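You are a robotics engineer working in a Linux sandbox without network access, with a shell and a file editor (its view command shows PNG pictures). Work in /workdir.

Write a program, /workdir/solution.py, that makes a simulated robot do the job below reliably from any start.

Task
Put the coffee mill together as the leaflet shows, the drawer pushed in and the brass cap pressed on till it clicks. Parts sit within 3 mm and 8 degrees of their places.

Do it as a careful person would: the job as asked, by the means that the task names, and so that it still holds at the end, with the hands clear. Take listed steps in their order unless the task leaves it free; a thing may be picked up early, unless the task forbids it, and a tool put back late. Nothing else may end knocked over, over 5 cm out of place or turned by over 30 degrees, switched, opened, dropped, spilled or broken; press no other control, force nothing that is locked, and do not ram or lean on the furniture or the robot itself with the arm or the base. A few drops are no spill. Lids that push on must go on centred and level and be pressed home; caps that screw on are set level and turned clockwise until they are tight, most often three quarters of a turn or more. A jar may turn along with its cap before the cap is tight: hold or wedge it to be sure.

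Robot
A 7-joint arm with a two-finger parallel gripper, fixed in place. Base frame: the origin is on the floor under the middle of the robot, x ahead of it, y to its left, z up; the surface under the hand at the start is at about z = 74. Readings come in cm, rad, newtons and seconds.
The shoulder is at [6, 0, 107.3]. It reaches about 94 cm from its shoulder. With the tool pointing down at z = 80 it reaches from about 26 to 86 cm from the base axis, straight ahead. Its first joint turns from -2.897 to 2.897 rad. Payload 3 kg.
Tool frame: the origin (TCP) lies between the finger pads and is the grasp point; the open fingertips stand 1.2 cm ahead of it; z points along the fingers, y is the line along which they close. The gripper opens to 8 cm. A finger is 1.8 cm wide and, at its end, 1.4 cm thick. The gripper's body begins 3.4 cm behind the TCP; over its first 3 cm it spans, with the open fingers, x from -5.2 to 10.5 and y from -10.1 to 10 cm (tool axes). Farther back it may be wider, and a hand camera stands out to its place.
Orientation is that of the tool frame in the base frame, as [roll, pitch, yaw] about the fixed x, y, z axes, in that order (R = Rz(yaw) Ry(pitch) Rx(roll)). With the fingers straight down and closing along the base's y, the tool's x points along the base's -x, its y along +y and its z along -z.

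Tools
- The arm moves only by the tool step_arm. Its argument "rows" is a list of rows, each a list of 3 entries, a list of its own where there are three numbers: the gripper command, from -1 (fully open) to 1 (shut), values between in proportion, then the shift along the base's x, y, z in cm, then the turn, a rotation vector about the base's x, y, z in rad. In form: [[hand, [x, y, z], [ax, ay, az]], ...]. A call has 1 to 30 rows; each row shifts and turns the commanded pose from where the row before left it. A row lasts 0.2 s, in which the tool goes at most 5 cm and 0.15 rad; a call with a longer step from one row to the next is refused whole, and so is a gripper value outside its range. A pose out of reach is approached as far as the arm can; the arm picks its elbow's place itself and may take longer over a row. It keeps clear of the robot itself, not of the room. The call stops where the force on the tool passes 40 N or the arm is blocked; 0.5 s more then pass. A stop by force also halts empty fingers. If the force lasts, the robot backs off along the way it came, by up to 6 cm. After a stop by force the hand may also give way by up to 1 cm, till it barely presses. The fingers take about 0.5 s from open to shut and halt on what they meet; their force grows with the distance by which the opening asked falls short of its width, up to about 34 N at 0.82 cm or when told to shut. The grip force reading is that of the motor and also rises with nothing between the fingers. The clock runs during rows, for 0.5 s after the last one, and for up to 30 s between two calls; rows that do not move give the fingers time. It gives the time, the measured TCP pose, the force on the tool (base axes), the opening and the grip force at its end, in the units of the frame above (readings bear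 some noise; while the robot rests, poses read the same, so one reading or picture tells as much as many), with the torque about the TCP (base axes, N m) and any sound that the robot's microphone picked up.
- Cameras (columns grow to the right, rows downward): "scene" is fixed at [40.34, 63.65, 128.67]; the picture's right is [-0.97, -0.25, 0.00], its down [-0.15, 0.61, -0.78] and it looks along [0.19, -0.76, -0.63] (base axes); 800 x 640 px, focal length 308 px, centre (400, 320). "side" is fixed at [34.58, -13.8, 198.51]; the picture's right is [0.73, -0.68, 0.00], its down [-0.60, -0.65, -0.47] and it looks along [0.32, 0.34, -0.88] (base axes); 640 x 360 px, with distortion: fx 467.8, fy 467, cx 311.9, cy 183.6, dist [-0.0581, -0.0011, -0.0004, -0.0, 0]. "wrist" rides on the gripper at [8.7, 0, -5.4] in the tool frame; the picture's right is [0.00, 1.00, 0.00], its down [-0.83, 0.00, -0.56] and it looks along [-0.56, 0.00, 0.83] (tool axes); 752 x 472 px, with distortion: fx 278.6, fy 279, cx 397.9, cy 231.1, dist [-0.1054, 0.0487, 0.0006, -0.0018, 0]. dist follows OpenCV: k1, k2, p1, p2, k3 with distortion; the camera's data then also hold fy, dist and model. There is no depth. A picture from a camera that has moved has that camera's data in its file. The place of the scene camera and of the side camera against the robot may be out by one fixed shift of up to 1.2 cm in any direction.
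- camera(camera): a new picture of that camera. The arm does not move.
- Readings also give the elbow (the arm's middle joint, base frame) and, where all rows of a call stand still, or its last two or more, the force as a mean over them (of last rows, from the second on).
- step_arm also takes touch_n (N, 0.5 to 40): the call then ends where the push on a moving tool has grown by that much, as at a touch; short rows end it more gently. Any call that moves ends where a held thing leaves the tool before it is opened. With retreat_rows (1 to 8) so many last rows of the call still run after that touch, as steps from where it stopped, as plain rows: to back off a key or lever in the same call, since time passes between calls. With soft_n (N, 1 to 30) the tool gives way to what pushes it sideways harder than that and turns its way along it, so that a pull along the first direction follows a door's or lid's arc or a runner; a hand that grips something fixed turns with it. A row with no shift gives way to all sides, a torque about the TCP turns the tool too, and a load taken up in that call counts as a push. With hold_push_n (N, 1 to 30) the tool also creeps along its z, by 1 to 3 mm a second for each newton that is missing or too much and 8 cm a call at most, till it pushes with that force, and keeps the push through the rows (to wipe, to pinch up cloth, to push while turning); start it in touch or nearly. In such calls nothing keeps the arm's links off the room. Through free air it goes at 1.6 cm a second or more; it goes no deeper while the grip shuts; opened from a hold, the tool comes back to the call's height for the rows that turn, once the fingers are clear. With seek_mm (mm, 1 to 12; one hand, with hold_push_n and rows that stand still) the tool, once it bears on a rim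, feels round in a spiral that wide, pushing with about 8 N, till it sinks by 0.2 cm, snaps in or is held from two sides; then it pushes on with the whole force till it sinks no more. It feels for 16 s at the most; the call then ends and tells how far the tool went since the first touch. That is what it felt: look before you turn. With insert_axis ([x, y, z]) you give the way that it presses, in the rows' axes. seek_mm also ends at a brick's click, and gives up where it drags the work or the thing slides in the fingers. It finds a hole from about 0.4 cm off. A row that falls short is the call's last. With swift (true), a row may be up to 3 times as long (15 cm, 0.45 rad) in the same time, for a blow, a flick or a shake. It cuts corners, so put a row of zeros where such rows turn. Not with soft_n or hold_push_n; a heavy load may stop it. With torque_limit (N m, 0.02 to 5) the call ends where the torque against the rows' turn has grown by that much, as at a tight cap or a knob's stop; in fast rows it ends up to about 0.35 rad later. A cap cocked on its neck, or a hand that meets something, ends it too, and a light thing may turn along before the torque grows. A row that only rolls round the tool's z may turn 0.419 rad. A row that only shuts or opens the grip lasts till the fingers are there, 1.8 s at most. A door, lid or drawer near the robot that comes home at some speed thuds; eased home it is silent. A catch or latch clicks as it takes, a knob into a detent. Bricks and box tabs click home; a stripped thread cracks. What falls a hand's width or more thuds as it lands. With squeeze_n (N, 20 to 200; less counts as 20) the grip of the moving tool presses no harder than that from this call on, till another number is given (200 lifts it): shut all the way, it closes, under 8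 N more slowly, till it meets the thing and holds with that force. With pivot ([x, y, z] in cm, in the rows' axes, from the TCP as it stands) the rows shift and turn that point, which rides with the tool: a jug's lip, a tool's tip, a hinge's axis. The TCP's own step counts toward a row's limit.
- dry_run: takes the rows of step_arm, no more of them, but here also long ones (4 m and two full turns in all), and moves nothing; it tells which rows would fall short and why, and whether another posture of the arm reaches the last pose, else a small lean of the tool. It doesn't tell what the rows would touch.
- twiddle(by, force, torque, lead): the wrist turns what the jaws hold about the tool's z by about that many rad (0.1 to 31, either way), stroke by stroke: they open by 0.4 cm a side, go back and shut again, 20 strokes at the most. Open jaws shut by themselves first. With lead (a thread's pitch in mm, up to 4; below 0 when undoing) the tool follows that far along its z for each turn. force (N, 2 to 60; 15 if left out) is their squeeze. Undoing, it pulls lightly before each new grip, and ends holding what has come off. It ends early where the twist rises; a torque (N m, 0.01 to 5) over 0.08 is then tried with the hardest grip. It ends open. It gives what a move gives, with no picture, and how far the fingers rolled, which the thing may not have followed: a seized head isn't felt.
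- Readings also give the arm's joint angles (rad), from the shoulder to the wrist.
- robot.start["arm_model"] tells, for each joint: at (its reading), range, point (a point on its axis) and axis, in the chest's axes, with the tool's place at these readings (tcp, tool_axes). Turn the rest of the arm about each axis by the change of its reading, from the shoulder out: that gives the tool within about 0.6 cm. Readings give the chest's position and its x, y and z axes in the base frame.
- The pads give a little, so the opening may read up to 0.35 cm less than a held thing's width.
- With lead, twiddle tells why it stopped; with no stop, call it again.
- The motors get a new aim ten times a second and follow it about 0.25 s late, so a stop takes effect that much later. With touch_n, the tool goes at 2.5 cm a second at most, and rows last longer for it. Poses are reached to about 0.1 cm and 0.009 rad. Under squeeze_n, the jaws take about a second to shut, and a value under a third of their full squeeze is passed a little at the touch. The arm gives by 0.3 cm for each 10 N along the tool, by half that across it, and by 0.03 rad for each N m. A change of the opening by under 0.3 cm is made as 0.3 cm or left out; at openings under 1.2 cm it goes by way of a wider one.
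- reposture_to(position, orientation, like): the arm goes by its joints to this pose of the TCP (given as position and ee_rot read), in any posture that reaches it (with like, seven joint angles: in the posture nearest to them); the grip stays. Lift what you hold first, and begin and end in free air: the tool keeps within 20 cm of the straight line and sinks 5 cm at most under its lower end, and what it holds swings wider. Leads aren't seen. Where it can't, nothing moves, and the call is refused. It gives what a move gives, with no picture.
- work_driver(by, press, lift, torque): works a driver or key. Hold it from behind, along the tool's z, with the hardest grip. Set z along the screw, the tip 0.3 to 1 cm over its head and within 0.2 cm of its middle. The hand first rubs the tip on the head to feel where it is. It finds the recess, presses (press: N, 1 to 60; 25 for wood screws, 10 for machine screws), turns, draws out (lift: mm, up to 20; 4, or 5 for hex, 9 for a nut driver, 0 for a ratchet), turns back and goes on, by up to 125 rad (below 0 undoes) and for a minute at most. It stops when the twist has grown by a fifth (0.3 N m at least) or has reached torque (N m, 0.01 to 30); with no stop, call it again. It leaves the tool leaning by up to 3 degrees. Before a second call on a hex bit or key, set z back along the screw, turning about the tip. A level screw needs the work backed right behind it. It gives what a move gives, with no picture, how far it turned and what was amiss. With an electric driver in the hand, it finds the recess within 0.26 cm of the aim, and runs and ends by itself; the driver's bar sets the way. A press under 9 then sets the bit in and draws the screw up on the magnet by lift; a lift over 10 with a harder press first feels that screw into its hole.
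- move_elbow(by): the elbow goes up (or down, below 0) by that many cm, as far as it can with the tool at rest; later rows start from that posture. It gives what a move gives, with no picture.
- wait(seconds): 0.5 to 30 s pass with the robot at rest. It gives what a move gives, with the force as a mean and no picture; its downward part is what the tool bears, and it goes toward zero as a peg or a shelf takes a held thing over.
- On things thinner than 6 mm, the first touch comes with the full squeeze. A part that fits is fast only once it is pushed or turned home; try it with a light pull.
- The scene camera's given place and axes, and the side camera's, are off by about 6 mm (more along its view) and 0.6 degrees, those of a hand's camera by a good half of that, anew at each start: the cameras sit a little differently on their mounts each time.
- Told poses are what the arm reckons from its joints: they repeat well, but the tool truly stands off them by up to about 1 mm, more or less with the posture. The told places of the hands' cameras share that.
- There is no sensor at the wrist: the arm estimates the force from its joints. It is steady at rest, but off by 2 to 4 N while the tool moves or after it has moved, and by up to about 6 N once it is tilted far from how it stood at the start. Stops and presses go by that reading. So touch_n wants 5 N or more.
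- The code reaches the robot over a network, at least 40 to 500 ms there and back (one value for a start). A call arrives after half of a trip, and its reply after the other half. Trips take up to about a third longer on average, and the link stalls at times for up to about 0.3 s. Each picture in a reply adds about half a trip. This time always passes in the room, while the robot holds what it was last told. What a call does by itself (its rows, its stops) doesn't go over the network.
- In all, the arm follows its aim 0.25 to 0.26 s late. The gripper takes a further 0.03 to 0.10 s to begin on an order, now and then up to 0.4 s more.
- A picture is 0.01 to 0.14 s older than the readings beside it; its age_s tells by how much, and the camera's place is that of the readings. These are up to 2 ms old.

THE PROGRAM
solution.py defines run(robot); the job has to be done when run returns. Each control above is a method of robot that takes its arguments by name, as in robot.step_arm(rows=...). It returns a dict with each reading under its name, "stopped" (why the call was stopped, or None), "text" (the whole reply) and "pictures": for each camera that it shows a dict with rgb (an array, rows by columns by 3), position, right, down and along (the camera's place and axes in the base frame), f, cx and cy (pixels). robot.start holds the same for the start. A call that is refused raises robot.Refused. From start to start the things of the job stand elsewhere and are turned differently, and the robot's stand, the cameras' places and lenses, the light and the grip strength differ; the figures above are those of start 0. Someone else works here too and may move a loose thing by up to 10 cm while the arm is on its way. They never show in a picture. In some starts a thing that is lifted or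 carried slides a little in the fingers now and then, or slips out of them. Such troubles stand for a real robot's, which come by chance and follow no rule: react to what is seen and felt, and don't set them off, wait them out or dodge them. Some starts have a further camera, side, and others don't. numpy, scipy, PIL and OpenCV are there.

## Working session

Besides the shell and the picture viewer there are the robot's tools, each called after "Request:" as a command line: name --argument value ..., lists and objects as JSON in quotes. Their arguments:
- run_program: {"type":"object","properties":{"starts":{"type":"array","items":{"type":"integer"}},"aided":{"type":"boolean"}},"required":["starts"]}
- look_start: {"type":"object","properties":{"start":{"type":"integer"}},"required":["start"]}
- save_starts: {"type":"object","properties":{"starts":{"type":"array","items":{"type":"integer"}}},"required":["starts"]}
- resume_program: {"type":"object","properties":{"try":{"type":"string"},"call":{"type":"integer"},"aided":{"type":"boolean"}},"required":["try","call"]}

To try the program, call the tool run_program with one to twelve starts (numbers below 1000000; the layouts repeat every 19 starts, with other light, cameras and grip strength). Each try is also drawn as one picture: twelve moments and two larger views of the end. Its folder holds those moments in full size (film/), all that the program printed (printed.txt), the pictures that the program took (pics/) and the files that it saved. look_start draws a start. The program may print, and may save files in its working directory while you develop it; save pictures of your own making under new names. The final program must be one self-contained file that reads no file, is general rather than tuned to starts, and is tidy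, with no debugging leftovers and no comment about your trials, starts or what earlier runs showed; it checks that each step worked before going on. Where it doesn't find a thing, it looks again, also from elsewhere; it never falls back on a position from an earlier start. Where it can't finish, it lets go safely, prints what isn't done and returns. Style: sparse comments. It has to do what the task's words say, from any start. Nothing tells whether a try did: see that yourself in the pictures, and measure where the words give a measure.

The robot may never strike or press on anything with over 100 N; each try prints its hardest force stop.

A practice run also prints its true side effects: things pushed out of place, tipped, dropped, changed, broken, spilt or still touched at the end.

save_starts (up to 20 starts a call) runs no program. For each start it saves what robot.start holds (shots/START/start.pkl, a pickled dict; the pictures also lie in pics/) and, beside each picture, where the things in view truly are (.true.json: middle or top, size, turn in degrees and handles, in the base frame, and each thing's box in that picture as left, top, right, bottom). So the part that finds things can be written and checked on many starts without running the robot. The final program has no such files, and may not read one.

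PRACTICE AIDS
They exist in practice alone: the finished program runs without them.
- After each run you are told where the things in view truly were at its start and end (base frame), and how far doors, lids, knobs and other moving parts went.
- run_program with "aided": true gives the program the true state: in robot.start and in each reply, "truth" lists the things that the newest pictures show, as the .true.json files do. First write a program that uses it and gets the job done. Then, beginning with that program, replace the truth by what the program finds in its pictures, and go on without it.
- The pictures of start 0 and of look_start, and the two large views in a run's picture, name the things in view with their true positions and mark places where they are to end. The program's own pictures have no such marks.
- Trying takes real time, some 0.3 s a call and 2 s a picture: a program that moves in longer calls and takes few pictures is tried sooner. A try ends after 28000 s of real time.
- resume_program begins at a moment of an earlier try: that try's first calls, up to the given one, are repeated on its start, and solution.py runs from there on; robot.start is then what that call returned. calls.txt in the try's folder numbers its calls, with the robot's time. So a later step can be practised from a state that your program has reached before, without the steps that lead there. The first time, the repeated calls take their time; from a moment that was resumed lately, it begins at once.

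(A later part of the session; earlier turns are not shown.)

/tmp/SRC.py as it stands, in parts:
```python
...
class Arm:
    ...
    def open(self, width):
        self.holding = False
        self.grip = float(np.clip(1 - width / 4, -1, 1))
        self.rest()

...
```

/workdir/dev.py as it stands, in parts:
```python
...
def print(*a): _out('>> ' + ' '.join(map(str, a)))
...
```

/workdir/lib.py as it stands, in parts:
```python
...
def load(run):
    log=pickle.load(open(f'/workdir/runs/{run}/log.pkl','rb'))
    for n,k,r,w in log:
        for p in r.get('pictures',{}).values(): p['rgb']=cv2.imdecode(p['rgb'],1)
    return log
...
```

```bash
cd /workdir && python tfol3.py v/f2.pkl 020_start{1,11,15,17} ; cat > tfol4.py <<'E'
import pickle,numpy as np
R=pickle.load(open('/workdir/v/f1.pkl','rb'))+pickle.load(open('/workdir/v/f2.pkl','rb'))
print(len(R),np.mean([r[-1] for r in R]))
for r in R:
    if r[5]>1.15*r[4] or r[7]>0: print(*r[:4],np.round(r[4:8],2))
for p in sorted({r[2] for r in R}):
    A=np.array([r[4:] for r in R if r[2]==p]);print(p,len(A),'before',np.percentile(A[:,0],[0,10,50]).round(2),'moved',np.percentile(A[:,2],[50,90,100]).round(2),'| synth ratio',np.percentile(A[:,5]/A[:,4],[0,10,50]).round(2),'err',np.percentile(A[:,6],[50,75,90,100]).round(2))
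E
python tfol4.py
```

```text
174 0.6952215501631813
024_start0 54 drawer aim [0.71 0.99 0.14 0.14]
024_start0 137 burr shaft insert [0.78 1.03 6.44 0.  ]
024_start2 71 drawer aim [0.32 1.02 0.64 0.64]
024_start2 249 crank aim [0.91 1.05 0.06 0.  ]
024_start4 109 crank put_down [0.34 0.65 0.54 0.54]
024_start4 211 burr shaft insert [0.6  0.71 0.35 0.  ]
024_start4 300 collar insert [0.47 0.5  0.15 3.57]
024_start10 37 crank put_down [0.65 0.98 0.22 0.18]
024_start10 62 drawer insert [0.31 1.16 2.03 1.46]
024_start10 67 drawer insert [0.54 1.15 1.96 0.  ]
024_start17 53 cap put_down [0.76 0.96 0.53 0.  ]
024_start17 104 drawer aim [0.74 0.99 0.08 0.08]
024_start17 267 burr shaft aim [0.65 0.79 2.17 0.  ]
024_start17 272 burr shaft insert [0.55 0.66 0.58 0.  ]
024_start17 326 cover aim [0.79 0.98 0.08 0.  ]
024_start17 332 cover insert [0.69 1.02 0.09 0.11]
024_start17 362 collar insert [0.31 0.36 0.61 0.  ]
019_start9 79 ring burr aim [0.64 0.77 3.16 0.  ]
019_start9 155 cover insert [0.61 0.81 0.07 0.  ]
019_start9 200 crank aim [0.63 0.85 0.31 0.31]
020_start11 37 crank put_down [0.7  0.95 0.14 0.  ]
020_start11 110 burr shaft aim [0.67 0.78 1.2  0.  ]
020_start11 115 burr shaft insert [0.51 0.58 1.28 0.  ]
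020_start11 210 crank aim [0.86 1.02 0.07 0.07]
020_start15 87 ring burr insert [0.53 0.76 2.22 0.  ]
020_start15 131 hopper aim [0.41 0.5  0.07 0.  ]
020_start15 136 hopper insert [0.49 0.61 0.07 0.  ]
020_start15 187 collar insert [0.29 0.34 0.93 0.  ]
020_start15 205 crank put_down [0.71 0.89 0.72 0.  ]
020_start15 226 crank insert [0.78 0.91 0.07 0.07]
020_start17 50 drawer aim [0.79 0.97 0.06 0.  ]
020_start17 56 drawer insert [0.62 0.89 0.09 0.1 ]
020_start17 81 ring burr aim [0.38 0.5  2.87 0.  ]
020_start17 103 burr shaft aim [0.56 0.81 0.45 0.41]
020_start17 154 cover aim [0.71 0.94 0.08 0.  ]
020_start17 160 cover insert [0.71 0.92 0.08 0.  ]
020_start17 224 crank aim [0.82 0.97 0.11 0.  ]
020_start17 228 crank insert [0.74 0.85 0.1  0.11]
burr shaft 21 before [0.51 0.56 0.75] moved [0.45 2.17 6.44] | synth ratio [1.05 1.08 1.22] err [0.57 0.94 1.25 5.36]
cap 19 before [0.69 0.76 0.88] moved [0.07 0.2  0.53] | synth ratio [1.22 1.3  2.9 ] err [0.14 0.2  0.58 1.76]
collar 21 before [0.29 0.35 0.53] moved [0.13 0.61 1.33] | synth ratio [0.94 1.59 2.89] err [0.11 0.47 1.3  2.33]
cover 22 before [0.61 0.65 0.81] moved [0.07 0.13 0.24] | synth ratio [1.23 1.42 2.64] err [0.04 0.09 0.12 0.18]
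crank 22 before [0.34 0.65 0.83] moved [0.07 0.52 0.72] | synth ratio [1.03 1.58 2.35] err [0.06 0.07 0.1  0.62]
drawer 26 before [0.31 0.56 0.79] moved [0.07 1.35 2.03] | synth ratio [1.18 1.76 3.29] err [0.05 0.06 0.09 0.17]
hopper 21 before [0.41 0.44 0.51] moved [0.07 0.26 0.6 ] | synth ratio [1.44 1.69 2.23] err [0.29 0.47 0.59 1.7 ]
ring burr 22 before [0.34 0.38 0.52] moved [0.07 2.64 3.16] | synth ratio [1.57 1.63 2.59] err [0.64 3.   3.54 3.97]
```

```bash
cd /workdir && wc -l src/*.py && cat src/1_geometry.py src/2_arm.py
```

```text
  230 src/1_geometry.py
  176 src/2_arm.py
  304 src/3_vision.py
  324 src/4_plan.py
  186 src/5_scout.py
  237 src/6_job.py
 1457 total
"""Assembles the coffee mill: drawer, ring burr, shaft, hopper, cover, collar, crank, cap.

Things are found by fitting their shapes to the wrist camera's pictures. Lengths are in cm,
poses are 4x4 matrices. The mill's frame lies on the table under its socket, x toward its back.
"""
import itertools
from contextlib import suppress
from dataclasses import dataclass

import cv2
import numpy as np
from numpy.linalg import inv, norm
from scipy.ndimage import maximum_filter1d
from scipy.spatial import ConvexHull
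from scipy.spatial.transform import Rotation

TABLE = 74.0
UP = np.array([0.0, 0.0, 1.0])
QUARTER = np.pi / 2


# Geometry

def shift(x=0.0, y=0.0, z=0.0):
    pose = np.eye(4)
    pose[:3, 3] = x, y, z
    return pose


def turn(x=0.0, y=0.0, z=0.0):
    pose = np.eye(4)
    pose[:3, :3] = cv2.Rodrigues(np.array([x, y, z], float))[0]
    return pose


def twist(six):
    return shift(*six[:3]) @ turn(*six[3:])


def apply(pose, points):
    return np.asarray(points) @ pose[:3, :3].T + pose[:3, 3]


def unit(vectors):
    return vectors / np.maximum(norm(vectors, axis=-1, keepdims=True), 1e-12)


def wrap(angle):
    return (angle + np.pi) % (2 * np.pi) - np.pi


def heading(vector):
    return np.arctan2(vector[1], vector[0])


def rotvec(pose):
    return Rotation.from_matrix(pose[:3, :3]).as_rotvec()


def swing(a, b):
    """The rotation vector that takes the unit vector a to b by the shortest way."""
    axis = np.cross(a, b)
    return unit(axis) * np.arctan2(norm(axis), a @ b)


def tilt(pose):
    return np.arccos(np.clip(pose[2, 2], -1, 1))


def grid(xs, ys, z=0.0):
    x, y = np.meshgrid(xs, ys, indexing="ij")
    return np.stack([x, y, np.full(x.shape, z)], -1)


# Shapes

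def lathe(profile, pose=np.eye(4), sides=40):
    profile = np.array(profile, float)
    angles = np.arange(sides) * 2 * np.pi / sides
    radius, height = profile[:, :1], profile[:, 1:]
    points = np.stack([radius * np.cos(angles), radius * np.sin(angles), height + 0 * angles], -1)
    a = np.arange((len(profile) - 1) * sides)
    b = a - a % sides + (a + 1) % sides
    faces = np.r_[np.c_[a, b, b + sides], np.c_[a, b + sides, a + sides]]
    return apply(pose, points.reshape(-1, 3)), faces


def hull(points):
    solid = ConvexHull(points)
    faces = solid.simplices.copy()
    a, b, c = solid.points[faces].swapaxes(0, 1)
    inward = (np.cross(b - a, c - a) * solid.equations[:, :3]).sum(1) < 0
    faces[inward] = faces[inward, ::-1]
    return solid.points, faces


def corners(xs, ys, zs):
    return np.array(list(itertools.product(xs, ys, zs)), float)


def block(xs, ys, zs, bevel=0.0):
    points = corners(xs, ys, zs)
    if bevel:
        inward = np.sign(points.mean(0) - points) * bevel
        points = np.vstack([points + inward * (1 - axis) for axis in np.eye(3)])
    return hull(points)


class Shape:
    """A triangle mesh made of pieces: (mesh, material, whether its creases show)."""

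    def __init__(self, *pieces, spacing=0.35):
        points, faces, materials, sharp = np.zeros((0, 3)), [], [], []
        for (vertices, triangles), material, creased in pieces:
            vertices, same = np.unique(vertices.round(5) + 0.0, axis=0, return_inverse=True)
            faces.append(same.ravel()[triangles] + len(points))
            points = np.vstack([points, vertices])
            materials += [material] * len(triangles)
            sharp += [creased] * len(triangles)
        faces = np.vstack(faces)
        a, b, c = points[faces].swapaxes(0, 1)
        normals = np.cross(b - a, c - a)
        area = norm(normals, axis=1) / 2
        real = area > 1e-9
        faces, area = faces[real], area[real]
        self.points, self.triangles, self.normals = points, points[faces], unit(normals[real])
        self.middle = (points.min(0) + points.max(0)) / 2
        self.radius = norm(points - self.middle, axis=1).max()

        sides = {}
        for index, face in enumerate(faces):
            for pair in itertools.combinations(sorted(face), 2):
                sides.setdefault(pair, []).append(index)
        self.edges = points[np.array(list(sides))]
        self.sides = np.array([(both[0], both[-1]) for both in sides.values()])
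        bent = self.normals[self.sides].prod(1).sum(1) < 0.85
        self.creases = bent & np.array(sharp)[real][self.sides[:, 0]]

        chance = np.random.default_rng(0)
        picked = chance.choice(len(faces), max(300, int(area.sum() / spacing**2)), p=area / area.sum())
        weights = chance.dirichlet(np.ones(3), len(picked))
        self.skin = (self.triangles[picked] * weights[..., None]).sum(1)
        self.skin_normals = self.normals[picked]
        self.skin_materials = np.array(materials)[real][picked]
        self.cloud = np.vstack([self.skin, points, self._along(self.edges[bent], spacing)[0]])

    @staticmethod
    def _along(edges, step):
        vectors = edges[:, 1] - edges[:, 0]
        ends = np.cumsum(norm(vectors, axis=1))
        at = np.arange(step / 2, ends[-1], step)
        which = np.searchsorted(ends, at)
        tangents = unit(vectors[which])
        return edges[which, 1] - tangents * (ends[which] - at)[:, None], tangents

    def _facing(self, eye):
        return ((eye - self.triangles[:, 0]) * self.normals).sum(1) > 0

    def hides(self, eye, points):
        rays = points - eye
        near = norm(np.cross(unit(rays), self.middle - eye), axis=1) < self.radius
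        if near.any():
            a, b, c = (self.triangles[self._facing(eye)] - eye).swapaxes(0, 1)
            u, v, w = (rays[near] @ np.cross(p, q).T for p, q in ((a, b), (b, c), (c, a)))
            before = (a * np.cross(b, c)).sum(1) > 0.998 * (u + v + w)
            near[near] = ((u <= 0) & (v <= 0) & (w <= 0) & before).any(1)
        return near

    def outline(self, eye, step):
        """Points and tangents on the silhouettes and creases seen from eye."""
        first, second = self._facing(eye)[self.sides].T
        points, tangents = self._along(self.edges[(first != second) | (self.creases & first)], step)
        seen = ~self.hides(eye, points)
        return points[seen], tangents[seen]


def bore(radius, top, pose=np.eye(4), sides=40):
    """The mouth of a hole, as a disc just proud of the face that it is in."""
    return lathe([(radius, top - 0.15), (radius, top + 0.002), (0, top + 0.002)], pose, sides), "", True


MILL = Shape(
    (block((-4.98, 5.58), (-5.58, 5.58), (5.22, 7.58)), "walnut", True),
    (block((-4.96, 5.16), (2.91, 5.16), (1.0, 5.4)), "walnut", False),
    (block((-4.96, 5.16), (-5.16, -2.91), (1.0, 5.4)), "walnut", False),
    (block((4.0, 5.17), (-5.0, 5.0), (0.8, 5.4)), "walnut", False),
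    (block((-8.48, 6.36), (-6.36, 6.36), (0.02, 1.0), 0.17), "walnut", False),
    (block((-1.2, 1.2), (-8.6, 8.6), (0.0, 0.24)), "brass", False),
    bore(2.04, 7.58),
)
DRAWER = Shape(
    (block((-0.73, 0.0), (-2.97, 2.97), (0.04, 4.14), 0.08), "oak", False),
    (block((-0.3, 8.6), (-2.77, 2.77), (0.0, 3.8)), "oak", True),
    (block((-0.3, 8.15), (-2.32, 2.32), (3.6, 3.802)), "oak", True),
    (lathe([(0.35, 0.5), (0.35, 1.83), (0.9, 1.83), (0.9, 2.4), (0.8, 2.5), (0, 2.5)],
           shift(z=2.23) @ turn(y=-QUARTER), 24), "brass", False),
)
RING = Shape((lathe([(0, 0), (1.99, 0), (1.99, 2.62), (0, 2.62)]), "iron", True), bore(1.42, 2.62))
SHAFT = Shape(
    (lathe([(0, 0), (1.22, 0), (1.22, 0.38), (0.55, 2.4), (0.4, 2.4), (0.4, 9.83), (0.3, 9.83),
            (0.3, 10.87), (0.18, 11.0), (0, 11.0)], sides=24), "steel", False),
)
HOPPER = Shape(
    (lathe([(2.06, 0), (2.47, 0), (2.47, 1.85), (2.79, 2.8), (2.96, 4.62), (2.75, 4.62), (2.06, 1.9),
            (2.06, 0)]), "brass", False),
    (lathe([(2.8, 4.618), (2.748, 4.618), (2.72, 4.52)]), "", True),
)
COVER = Shape(
    (lathe([(0, 0), (2.4, 0), (2.4, 0.56), (2.96, 0.56), (2.96, 0.99), (0, 0.99)]), "copper", False),
    (lathe([(1.2, 0.8), (1.2, 2.1), (0, 2.1)]), "copper", True),
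    bore(0.56, 2.1),
)
COLLAR = Shape((lathe([(0, 0.03), (1.6, 0.03), (1.6, 1.21), (0, 1.21)]), "black", True), bore(0.56, 1.21))
CRANK = Shape(
    (lathe([(0, 0), (1.0, 0), (1.0, 1.04), (0, 1.04)], sides=32), "steel", True),
    (block((0.5, 7.5), (-0.57, 0.57), (0.16, 0.4)), "steel", False),
    (lathe([(0.39, 0.3), (1.07, 1.76), (1.09, 2.71), (0.91, 3.0), (0, 3.0)], shift(6.8), 32), "beech", False),
    bore(0.41, 1.04, turn(z=QUARTER), 6),
)
CAP = Shape((lathe([(0, 0), (0.9, 0), (0.9, 1.41), (0.5, 1.82), (0, 1.82)], sides=32), "brass", True))
LEAFLET = Shape(
    (hull(apply(shift(z=1.35) @ turn(y=-np.pi / 3), corners((0, 29.7), (-21, 21), (-0.2, 0)))), "paper", False),
    spacing=1.0,
)
FINGER = Shape(
    (block((-0.9, 0.9), (0.0, 1.5), (-0.7, 1.2)), "", True),
    (hull(np.r_[corners((-0.9, 0.9), (0.8, 1.7), [-0.5]), corners((-1.2, 1.2), (0.3, 2.8), [-3.8])]), "", True),
)
PALM = Shape((block((-1.2, 1.2), (-10.3, 10.3), (-10.0, -3.4)), "", True))


# The arm

class Dropped(Exception):
    """The held part has left the fingers."""


class Failed(Exception):
    """A step did not work."""


def pointing(yaw, lean=0.0):
    """Fingers down with the camera looking along yaw; lean raises the camera's side."""
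    return turn(z=yaw) @ turn(y=np.pi + lean)


class Arm:
    def __init__(self, robot):
        self.robot = robot
        self.reading = robot.start
        self.grip = -1.0
        self.holding = False
        self.clicked = False
        model = robot.start["arm_model"]
        points = np.array(model["point"] + [model["tcp"]]) + robot.start["chest position"]
        self.shoulder = points[1]
        self.upper, self.fore = norm(points[3] - points[1]), norm(points[5] - points[3])
        self.hand_length = (points[7] - points[5]) @ model["axis"][6]
        self.hand_offset = norm(np.cross(points[7] - points[5], model["axis"][6]))
        self.roll_range = model["range"][6]

    @property
    def pose(self):
        pose = shift(*self.reading["position"])
        pose[:3, :3] = Rotation.from_euler("xyz", self.reading["ee_rot"]).as_matrix()
        return pose

    @property
    def opening(self):
        return self.reading["opening"]

    def bearing(self, point):
        return heading(point[:2] - self.shoulder[:2])

    def posture(self, pose):
        """Elbow, wrist, wrist bend and last joint's angle with the elbow up."""
        along = pose[:3, 2]
        flange = pose[:3, 3] - self.hand_length * along
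        wrist = flange - self.hand_offset * unit(flange - self.shoulder)
        for _ in range(5):
            span = wrist - self.shoulder
            length, out = norm(span), unit(span)
            ahead = min((length**2 + self.upper**2 - self.fore**2) / (2 * length), self.upper)
            elbow = self.shoulder + ahead * out + np.sqrt(self.upper**2 - ahead**2) * unit(UP - out[2] * out)
            forearm = unit(wrist - elbow)
            onward = forearm + 0.5 * unit(out * [1, 1, 0])
            side = unit(onward - (onward @ along) * along)
            side *= np.sign(np.cross(side, along) @ np.cross(UP, out)) or 1
            wrist = flange - self.hand_offset * side
        bend = np.arctan2(forearm @ side, forearm @ along)
        roll, easiest = np.arctan2(side @ pose[:3, 1], -side @ pose[:3, 0]), np.mean(self.roll_range)
        return elbow, wrist, bend, easiest + wrap(roll - easiest)

    def strain(self, pose):
        """Near 0 where the arm is at ease, 1 or more where it cannot go."""
        _, wrist, bend, roll = self.posture(pose)
        span = norm(wrist - self.shoulder)
        spare_roll = np.ptp(self.roll_range) / 2 - abs(roll - np.mean(self.roll_range))
        spares = ((self.upper + self.fore - span) / 5, (span - 24) / 6,
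                  (bend + 0.1) / 0.4, (spare_roll - 0.2) / 0.5)
        return max(0.0, 1 - min(spares))

    def within_reach(self, pose):
        """The pose, drawn along its bearing to where the arm is at ease."""
        easy = apply(shift(*self.shoulder) @ turn(z=self.bearing(pose[:3, 3])), [50, 0, 0])
        for _ in range(20):
            if self.strain(pose) > 0.6:
                pose = shift(*0.1 * (easy - pose[:3, 3])[:2]) @ pose
        return pose

    def _rows(self, rows, **options):
        for first in range(0, len(rows), 30):
            self.reading = self.robot.step_arm(rows=rows[first:first + 30], **options)
            stopped = self.reading["stopped"]
            self.clicked |= any(sound in str(self.reading.get("heard")) for sound in ("snap", "click"))
            if self.holding and (self.opening < 0.2 or "left the tool" in (stopped or "")):
                self.holding = False
                raise Dropped
            if stopped or "out of reach" in self.reading["text"]:
                return False
        return True

    def split(self, pose):
        """The tool's lean as a rotation vector, and its yaw, counted the way the wrist can turn."""
        lean = swing(-UP, pose[:3, 2])
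        yaw = heading(-(turn(*-lean) @ pose)[:3, 0])
        easiest = self.bearing(pose[:3, 3]) - np.mean(self.roll_range)
        return np.r_[pose[:3, 3], lean, easiest + wrap(yaw - easiest)]

    def path(self, start, goal, step=3.5, spin=0.12):
        a, b = self.split(start), self.split(goal)
        count = int(np.ceil(max(1, norm((b - a)[:3]) / step, norm((b - a)[3:]) / spin)))
        while True:
            poses = [twist(v[:6]) @ pointing(v[6]) for v in np.linspace(a, b, count + 1)]
            if all(norm(rotvec(q @ inv(p))) < 0.145 for p, q in zip(poses, poses[1:])):
                return poses[1:]
            count += 1

    def move(self, *goals, step=3.5, spin=0.12, rest=0, **options):
        """Goes through the poses in straight lines; False if something stopped the tool."""
        poses = [self.pose]
        for goal in goals:
            poses += self.path(poses[-1], goal, step, spin)
        rows = [[self.grip, (b - a)[:3, 3].tolist(), rotvec(b @ inv(a)).tolist()]
                for a, b in zip(poses, poses[1:])]
        return self._rows(rows + self._still(rest), **options)

    def travel(self, *goals, step=3.5, spin=0.12):
        """A move through free air, in stages between which the elbow is brought back up."""
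        poses = [self.pose]
        for goal in goals:
            poses += self.path(poses[-1], goal, step, spin)
        for stage in np.array_split(poses[1:], np.ceil(len(poses) / 14)):
            if not self.move(*stage, step=5.0, spin=0.145):
                self.raise_elbow()
                if self.reading["stopped"] or not self.move(stage[-1], step=step, spin=spin):
                    return False
            self.raise_elbow()
        return True

    def raise_elbow(self):
        if norm(self.posture(self.pose)[0] - self.reading["elbow"]) > 9:
            self.reading = self.robot.move_elbow(by=20)

    def face(self, bearing):
        """Swings round to a bearing; if the robot's own mast is in the way, passes inside it."""
        def at(angle, reach, height):
            return shift(*self.shoulder) @ turn(z=angle) @ shift(reach, 0, height) @ pointing(0)

        goal = at(bearing, 50, 3)
        try:
            self.reading = self.robot.reposture_to(
                position=goal[:3, 3].tolist(), orientation=Rotation.from_matrix(goal[:3, :3]).as_euler("xyz").tolist(),
                like=[bearing, 0, 0, 2.1, 0, 1.1, 0])
        except self.robot.Refused:
            start = self.bearing(self.pose[:3, 3])
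            aside = np.clip(start + 0.9 * np.sign(start - bearing), -3.1, 3.1)
            away = [at(angle, 45, 5) for angle in np.linspace(start, aside, 3)[1:]]
            overhead = [at(angle, 12, 38) for angle in np.linspace(aside, bearing, 4)]
            self.travel(*away, *overhead, goal)

    def _still(self, count):
        return [[self.grip, [0, 0, 0], [0, 0, 0]]] * count

    def rest(self):
        self._rows(self._still(2))

    def settle(self, goal):
        """Takes out the error that a longer move leaves."""
        for _ in range(3):
            if norm((goal - self.pose)[:3, 3]) < 0.035 and norm(rotvec(goal @ inv(self.pose))) < 0.005:
                break
            self.move(goal, step=1.0)

    def open(self, width):
        self.holding = False
        self.grip = float(np.clip(1 - width / 4, -1, 1))
        self.rest()

    def shut(self, width):
        """Closes gently on a thing; True if it is about that wide."""
        closing = [[1 - step / 4, [0, 0, 0], [0, 0, 0]] for step in np.arange(self.opening - 0.6, width - 0.5, -0.6)]
        self.grip = 1.0
        self._rows(closing + self._still(3))
        return self.opening > 0.3 and -0.6 < self.opening - width < 0.45
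```

```bash
cd /workdir && cat src/3_vision.py
```

```text
# Pictures

# Middle and half range of log green, log red/green and log green/blue, relative to the table's.
COLOURS = {
    "copper": ((-0.9, 0.72, 0.8), (1.2, 0.33, 0.8)),
    "oak": ((-0.95, 0.28, 0.65), (1.25, 0.17, 0.8)),
    "brass": ((-0.6, 0.2, 1.3), (0.95, 0.17, 0.85)),
    "beech": ((-0.6, 0.2, 0.5), (0.7, 0.1, 0.45)),
    "iron": ((-1.15, 0.0, 0.1), (0.7, 0.12, 0.4)),
    "black": ((-1.9, 0.03, 0.05), (1.0, 0.17, 0.45)),
    "paper": ((0.2, -0.04, -0.14), (0.55, 0.06, 0.105)),
    "table": ((-0.2, 0.0, 0.02), (0.6, 0.045, 0.075)),
}
ON_TABLE = (1, 1, 0, 0, 0, 0.2)


def sample(image, pixels, mode=cv2.INTER_LINEAR):
    flat = pixels.reshape(-1, pixels.shape[-2], 2).astype(np.float32)
    return cv2.remap(image, flat, None, mode).reshape(pixels.shape[:-1] + image.shape[2:])


def blur(image, sigma):
    return cv2.GaussianBlur(image.astype(np.float32), (0, 0), sigma)


def peaks(scores, points, apart, count):
    """The best of the points, no two of them closer than apart."""
    scores, points = scores.ravel().copy(), points.reshape(-1, 3)
    for _ in range(count):
        best = scores.argmax()
        if scores[best] <= 0:
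            return
        yield scores[best], points[best]
        scores[norm(points - points[best], axis=1) < apart] = 0


def camera_pose(picture):
    pose = shift(*picture["position"])
    pose[:3, :3] = Rotation.from_matrix(np.array([picture["right"], picture["down"], picture["along"]]).T).as_matrix()
    return pose


class View:
    def __init__(self, picture, mount=np.eye(4), tool=None, opening=0.0):
        self.image = blur(picture["rgb"], 0.6)
        self.size = np.array(self.image.shape[1::-1])
        self.focal = np.array([picture["f"], picture.get("fy", picture["f"])])
        self.centre = np.array([picture["cx"], picture["cy"]])
        self.distortion = picture.get("dist", np.zeros(5))
        self.told = camera_pose(picture)
        self.pose = self.told @ mount
        self.tool = tool
        self.hand = [] if tool is None else [(PALM, tool)] + [
            (FINGER, tool @ turn(z=side) @ shift(y=opening / 2)) for side in (0, np.pi)]

    @property
    def eye(self):
        return self.pose[:3, 3]

    def project(self, points, correction=np.eye(4)):
        local = apply(inv(self.pose @ correction), points)
        x, y = np.moveaxis(local[..., :2] / np.maximum(local[..., 2:], 1e-3), -1, 0).clip(-3, 3)
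        k1, k2, p1, p2, k3 = self.distortion
        r = x * x + y * y
        gain = 1 + r * (k1 + r * (k2 + r * k3))
        bent = [x * gain + 2 * p1 * x * y + p2 * (r + 2 * x * x),
                y * gain + 2 * p2 * x * y + p1 * (r + 2 * y * y)]
        return np.stack(bent, -1) * self.focal + self.centre

    def sees(self, points, others):
        pixels = self.project(points)
        seen = ((pixels > 4) & (pixels < self.size - 5)).all(1)
        for shape, pose in self.hand + others:
            back = inv(pose)
            seen &= ~shape.hides(apply(back, self.eye), apply(back, points))
        return seen

    def uncovered(self, others):
        """1 where neither the hand nor one of the others shows."""
        mask = np.ones(self.image.shape[:2], np.float32)
        for shape, pose in self.hand + others:
            points = apply(pose, shape.cloud)
            points = points[unit(points - self.eye) @ self.pose[:3, 2] > 0.4]
            if len(points) > 2:
                cv2.fillConvexPoly(mask, cv2.convexHull(self.project(points).astype(np.int32)), 0)
        return cv2.erode(mask, np.ones((7, 7)))

    def balance(self, table_points, others):
        """Rates each pixel for each material, by its colour against the table's."""
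        red, green, blue = np.moveaxis(np.log(self.image + 8), -1, 0)
        colour = np.dstack([green, red - green, green - blue])
        pixels = self.project(table_points)
        bare = sample(self.uncovered(others), pixels) > 0.99
        colour -= np.median(sample(colour, pixels)[bare] if bare.sum() > 50 else colour.reshape(-1, 3), 0)
        self.likeness = {name: np.exp(-np.square(np.square((colour - np.float32(middle)) / np.float32(half))).sum(2))
                         for name, (middle, half) in COLOURS.items()}
        around = np.log(cv2.medianBlur(self.image[..., 1].astype(np.uint8), 61) + np.float32(8))
        grey = (abs(colour[..., 1]) < 0.12) & (abs(colour[..., 2]) < 0.35)
        self.likeness["steel"] = np.clip(abs(green - around) / 0.3 - 0.2, 0, 1) * grey
        for glinting in ("steel", "iron"):
            self.likeness[glinting] = np.maximum(self.likeness[glinting], self.likeness["paper"])

    def outline(self, shape, pose, others, spacing=2.5):
        """A shape's visible edge points, in its own frame, and their normals in the picture."""
        eye = apply(inv(pose), self.eye)
        points, tangents = shape.outline(eye, spacing * norm(eye - shape.middle) / self.focal[0])
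        seen = self.sees(apply(pose, points), others)
        points, tangents = points[seen], tangents[seen]
        along = unit(self.project(apply(pose, points + 0.01 * tangents)) - self.project(apply(pose, points)))
        return points, along[:, ::-1] * [1, -1]

    def edges_near(self, pixels, normals, reach):
        """Offset along each normal to the likeliest edge, and that edge's contrast."""
        steps = np.arange(-reach - 1, reach + 1.01, 0.25)
        profile = sample(self.image, pixels[:, None] + normals[:, None] * steps[:, None], cv2.INTER_CUBIC)
        slope = norm(profile[:, 4:] - profile[:, :-4], axis=2) / np.sqrt(3)
        before, here, after, steps = slope[:, :-2], slope[:, 1:-1], slope[:, 2:], steps[3:-3]
        merit = ((here >= before) & (here > after)) * np.sqrt(here) * np.exp(-0.8 * (steps / reach)**2)
        best = np.arange(len(pixels)), merit.argmax(1)
        fine = 0.125 * (before - after)[best] / np.minimum((before - 2 * here + after)[best], -1e-6)
        return steps[best[1]] + fine.clip(-0.25, 0.25), here[best] * (merit[best] > 0)


def fit(shape, pose, views, spread, others=(), reach=0.3, frame=None):
    """Moves a shape until its edges lie on the pictures' edges, which are sought up to reach away.

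    spread is how far each of x, y, z and the three turns may be off, in frame; six more
    numbers free the camera's mounting too. Gives the pose and the mounting's correction.
    """
    frame = shift(*apply(pose, shape.middle)) if frame is None else frame
    local = inv(frame) @ pose
    spread = np.r_[spread, np.zeros(12 - len(spread))]
    axes = np.diag(spread)[spread > 0]

    def unpack(x):
        numbers = x @ axes
        return frame @ twist(numbers[:6]) @ local, twist(numbers[6:])

    def misses(x):
        moved, correction = unpack(x)
        return np.concatenate([((view.project(apply(moved, points), correction) - found) * normals).sum(1)
                               for view, points, normals, found in matches])

    x = np.zeros(len(axes))
    for share in (1, 0.7, 0.4, 0.2, 0):
        moved, correction = unpack(x)
        matches, trust, spans = [], [], []
        for view in views:
            points, normals = view.outline(shape, moved, list(others))
            if len(points):
                span = min(1.5 + share * reach * view.focal[0] / norm(view.eye - frame[:3, 3]), 16)
                pixels = view.project(apply(moved, points), correction)
                offset, contrast = view.edges_near(pixels, normals, span)
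                matches.append((view, points, normals, pixels + normals * offset[:, None]))
                trust += list(np.clip((contrast - 2) / 10, 0, 1))
                spans += [span] * len(points)
        if not matches:
            break
        jacobian = np.array([misses(x + nudge) for nudge in 1e-3 * np.eye(len(x))]).T
        jacobian = (jacobian - misses(x)[:, None]) / 1e-3
        for scale in (0.6, 0.4, 0.25, 0.25):
            miss = misses(x)
            weighted = jacobian.T * trust / (1 + (miss / spans / scale)**2)
            x = x - np.linalg.solve(weighted @ jacobian + np.eye(len(x)), weighted @ miss + x)
    return unpack(x)


def agreement(shape, pose, views, others=(), within=1.0):
    """The share of a shape's visible edges that the pictures show."""
    hits = [np.zeros(5)]
    for view in views:
        points, normals = view.outline(shape, pose, list(others))
        if len(points):
            offset, contrast = view.edges_near(view.project(apply(pose, points)), normals, 3 * within)
            hits.append((abs(offset) < within) & (contrast > 3))
    return np.concatenate(hits).mean()


def best_of(rated):
    return max(rated, key=lambda found: found[0], default=(0.0, None))


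def best_fit(shape, starts, views, spread, others, frame=None):
    """Of the fits from several starting poses, the one that the views bear out best: (agreement, pose)."""
    fits = [fit(shape, start, views, spread, others, reach, frame)[0] for start in starts for reach in (0.15, 0.4)]
    return best_of((agreement(shape, pose, views, others), pose) for pose in fits)


def colour_match(points, materials, offsets, views, masks):
    """How well the pictures show these materials at these points, for each offset of them."""
    materials = np.broadcast_to(materials, len(points))
    match = np.ones(len(offsets))
    for material in set(materials) - {""}:
        chosen = points[materials == material]
        votes, seen = 0, 0.15 * len(chosen) * len(views)**0.5
        for view, mask in zip(views, masks):
            pixels = view.project(offsets[:, None] + chosen)
            weight = sample(mask, pixels)
            votes += (weight * sample(view.likeness[material], pixels)).sum(1)
            seen += weight.sum(1)
        match *= (votes / seen)**(len(chosen) / (materials != "").sum())
    return match


def colouring(shape, pose, views, others):
    """How well the visible part of a shape shows each of its colours."""
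    points, materials = apply(pose, (shape.skin + 0.05 * shape.skin_normals)[:300]), shape.skin_materials[:300]
    votes, counts = np.zeros((2, len(points)))
    for view in views:
        seen, pixels = view.sees(points, others + [(shape, pose)]), view.project(points)
        for material in set(materials) - {""}:
            chosen = seen & (materials == material)
            votes += chosen * sample(view.likeness[material], pixels)
            counts += chosen
    match = float(counts.any())
    for material in set(materials[counts > 0]):
        chosen = materials == material
        match *= (votes[chosen].mean() / (counts[chosen].mean() + 0.02 * len(views)))**(counts[chosen].sum() / counts.sum())
    return match


def rating(shape, pose, views, others):
    return colouring(shape, pose, views, others) * agreement(shape, pose, views, others)


def plan_view(material, area, views, masks):
    return colour_match(np.zeros((1, 3)), material, area.reshape(-1, 3), views, masks).reshape(area.shape[:2])


def search(shape, poses, area, allowed, views, others):
    """The best rated way for the shape to lie in one of the poses on a grid of places: (rating, pose)."""
    masks = [view.uncovered(others) for view in views]
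    taken = sum(plan_view(material, area + 0.7 * UP, views, masks) for material in set(shape.skin_materials) - {""})
    places = area[allowed & (cv2.dilate(blur(taken, 1), np.ones((7, 7))) > 0.3)]
    guesses = []
    for pose in poses if len(places) else []:
        scores = colour_match(apply(pose, shape.skin[:60]), shape.skin_materials[:60], places, views, masks)
        guesses += [(score, shift(*place) @ pose) for score, place in peaks(scores, places, 2.5, 8)]
    guesses = sorted(guesses, key=lambda guess: -guess[0])[:8 + len(poses) // 4]
    fitted = [fit(shape, pose, views, ON_TABLE, others, reach)[0]
              for score, pose in guesses if score > 0.5 * guesses[0][0] for reach in (0.9, 0.35)]
    return best_of((rating(shape, pose, views, others), pose) for pose in fitted)


def slides(shape, pose, pads, view, others):
    """The likeliest poses of a shape that may have slid and swung in the x-z plane of the pads."""
    offsets = grid(np.arange(-2.6, 2.7, 0.2), np.arange(-1.6, 1.7, 0.2)).reshape(-1, 3) @ pads[:3, [0, 2, 1]].T
    soft, masks = blur(view.image, 1.5), [view.uncovered([])]
    guesses = []
    for angle in np.arange(-0.48, 0.5, 0.06):
        swung = pads @ turn(y=angle) @ inv(pads) @ pose
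        points, normals = view.outline(shape, swung, others, spacing=6)
        if len(points):
            pixels = view.project(offsets[:, None] + apply(swung, points))
            contrast = norm(sample(soft, pixels + 2 * normals) - sample(soft, pixels - 2 * normals), axis=2)
            colour = colour_match(apply(swung, shape.skin[:80]), shape.skin_materials[:80], offsets, [view], masks)
            scores = np.minimum(contrast, 25).mean(1) * (0.5 + colour)
            guesses.append((scores.max(), shift(*offsets[scores.argmax()]) @ swung))
    return [guess for _, guess in sorted(guesses, key=lambda guess: -guess[0])[:6]]


def table_top(area, views, others):
    """Which points of the grid lie on the table."""
    bare = plan_view("table", area, views, [view.uncovered(others) for view in views])
    _, labels, sizes, _ = cv2.connectedComponentsWithStats((blur(bare, 2) > 0.4).astype(np.uint8))
    points = cv2.findNonZero((labels == 1 + sizes[1:, cv2.CC_STAT_AREA].argmax()).astype(np.uint8))
    top = cv2.fillConvexPoly(np.zeros(bare.shape, np.uint8), cv2.convexHull(points), 1)
    return cv2.erode(top, np.ones((17, 17))) > 0


def find_leaflet(mill, views):
    """Looks behind the mill for the lower edge of a white board."""
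    others = [(MILL, mill)]
    masks = [view.uncovered(others) for view in views]
    places = apply(mill, grid(np.arange(10, 32.0), np.arange(-24, 24.0)).reshape(-1, 3))
    inside = grid([0.4], np.arange(-20, 21.0), 2.0).reshape(-1, 3)
    outside = np.r_[inside - [1.4, 0, 0.7], corners([1.0] * 5, (-22.5, 22.5), [3.0])]
    guesses = []
    for yaw in heading(mill[:, 0]) + np.arange(-0.3, 0.31, 0.04):
        white, around = (colour_match(apply(turn(z=yaw), points), "paper", places, views, masks)
                         for points in (inside, outside))
        guesses.append(((white - around).max(), shift(*places[(white - around).argmax()]) @ turn(z=yaw)))
    return fit(LEAFLET, max(guesses, key=lambda guess: guess[0])[1], views, ON_TABLE, others, 1.0)[0]


def mill_candidates(view):
    """Places where a brown top with a dark socket stands on a light table."""
    points = grid(np.arange(-50, 100, 0.5), np.arange(-100, 100, 0.5), TABLE + 7.6)
    red, green, blue = np.moveaxis(np.log(sample(view.image, view.project(points)) + 6), -1, 0)
    brown = (red - green > 0.15) & (red - green < 0.9) & (red - blue > 0.25) & (green < 4.9)

    def around(image, inner, outer):
        offsets = np.arange(-outer, outer + 0.1, 0.5)
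        radius = np.hypot(*np.meshgrid(offsets, offsets))
        kernel = (radius >= inner) & (radius <= outer)
        return cv2.filter2D(image.astype(np.float32), -1, kernel / kernel.sum())

    socket = np.clip(around(red, 2.5, 4.5) - around(red, 0, 1.5), 0, 2)
    table = around((green > 4.4) & ~brown, 12, 16)
    within_reach = abs(norm(points[..., :2], axis=-1) - 62) < 30
    scores = around(brown, 2.5, 5)**3 * socket * table * within_reach
    return [(score, point - 7.6 * UP) for score, point in peaks(scores, points, 8, 3)]
```

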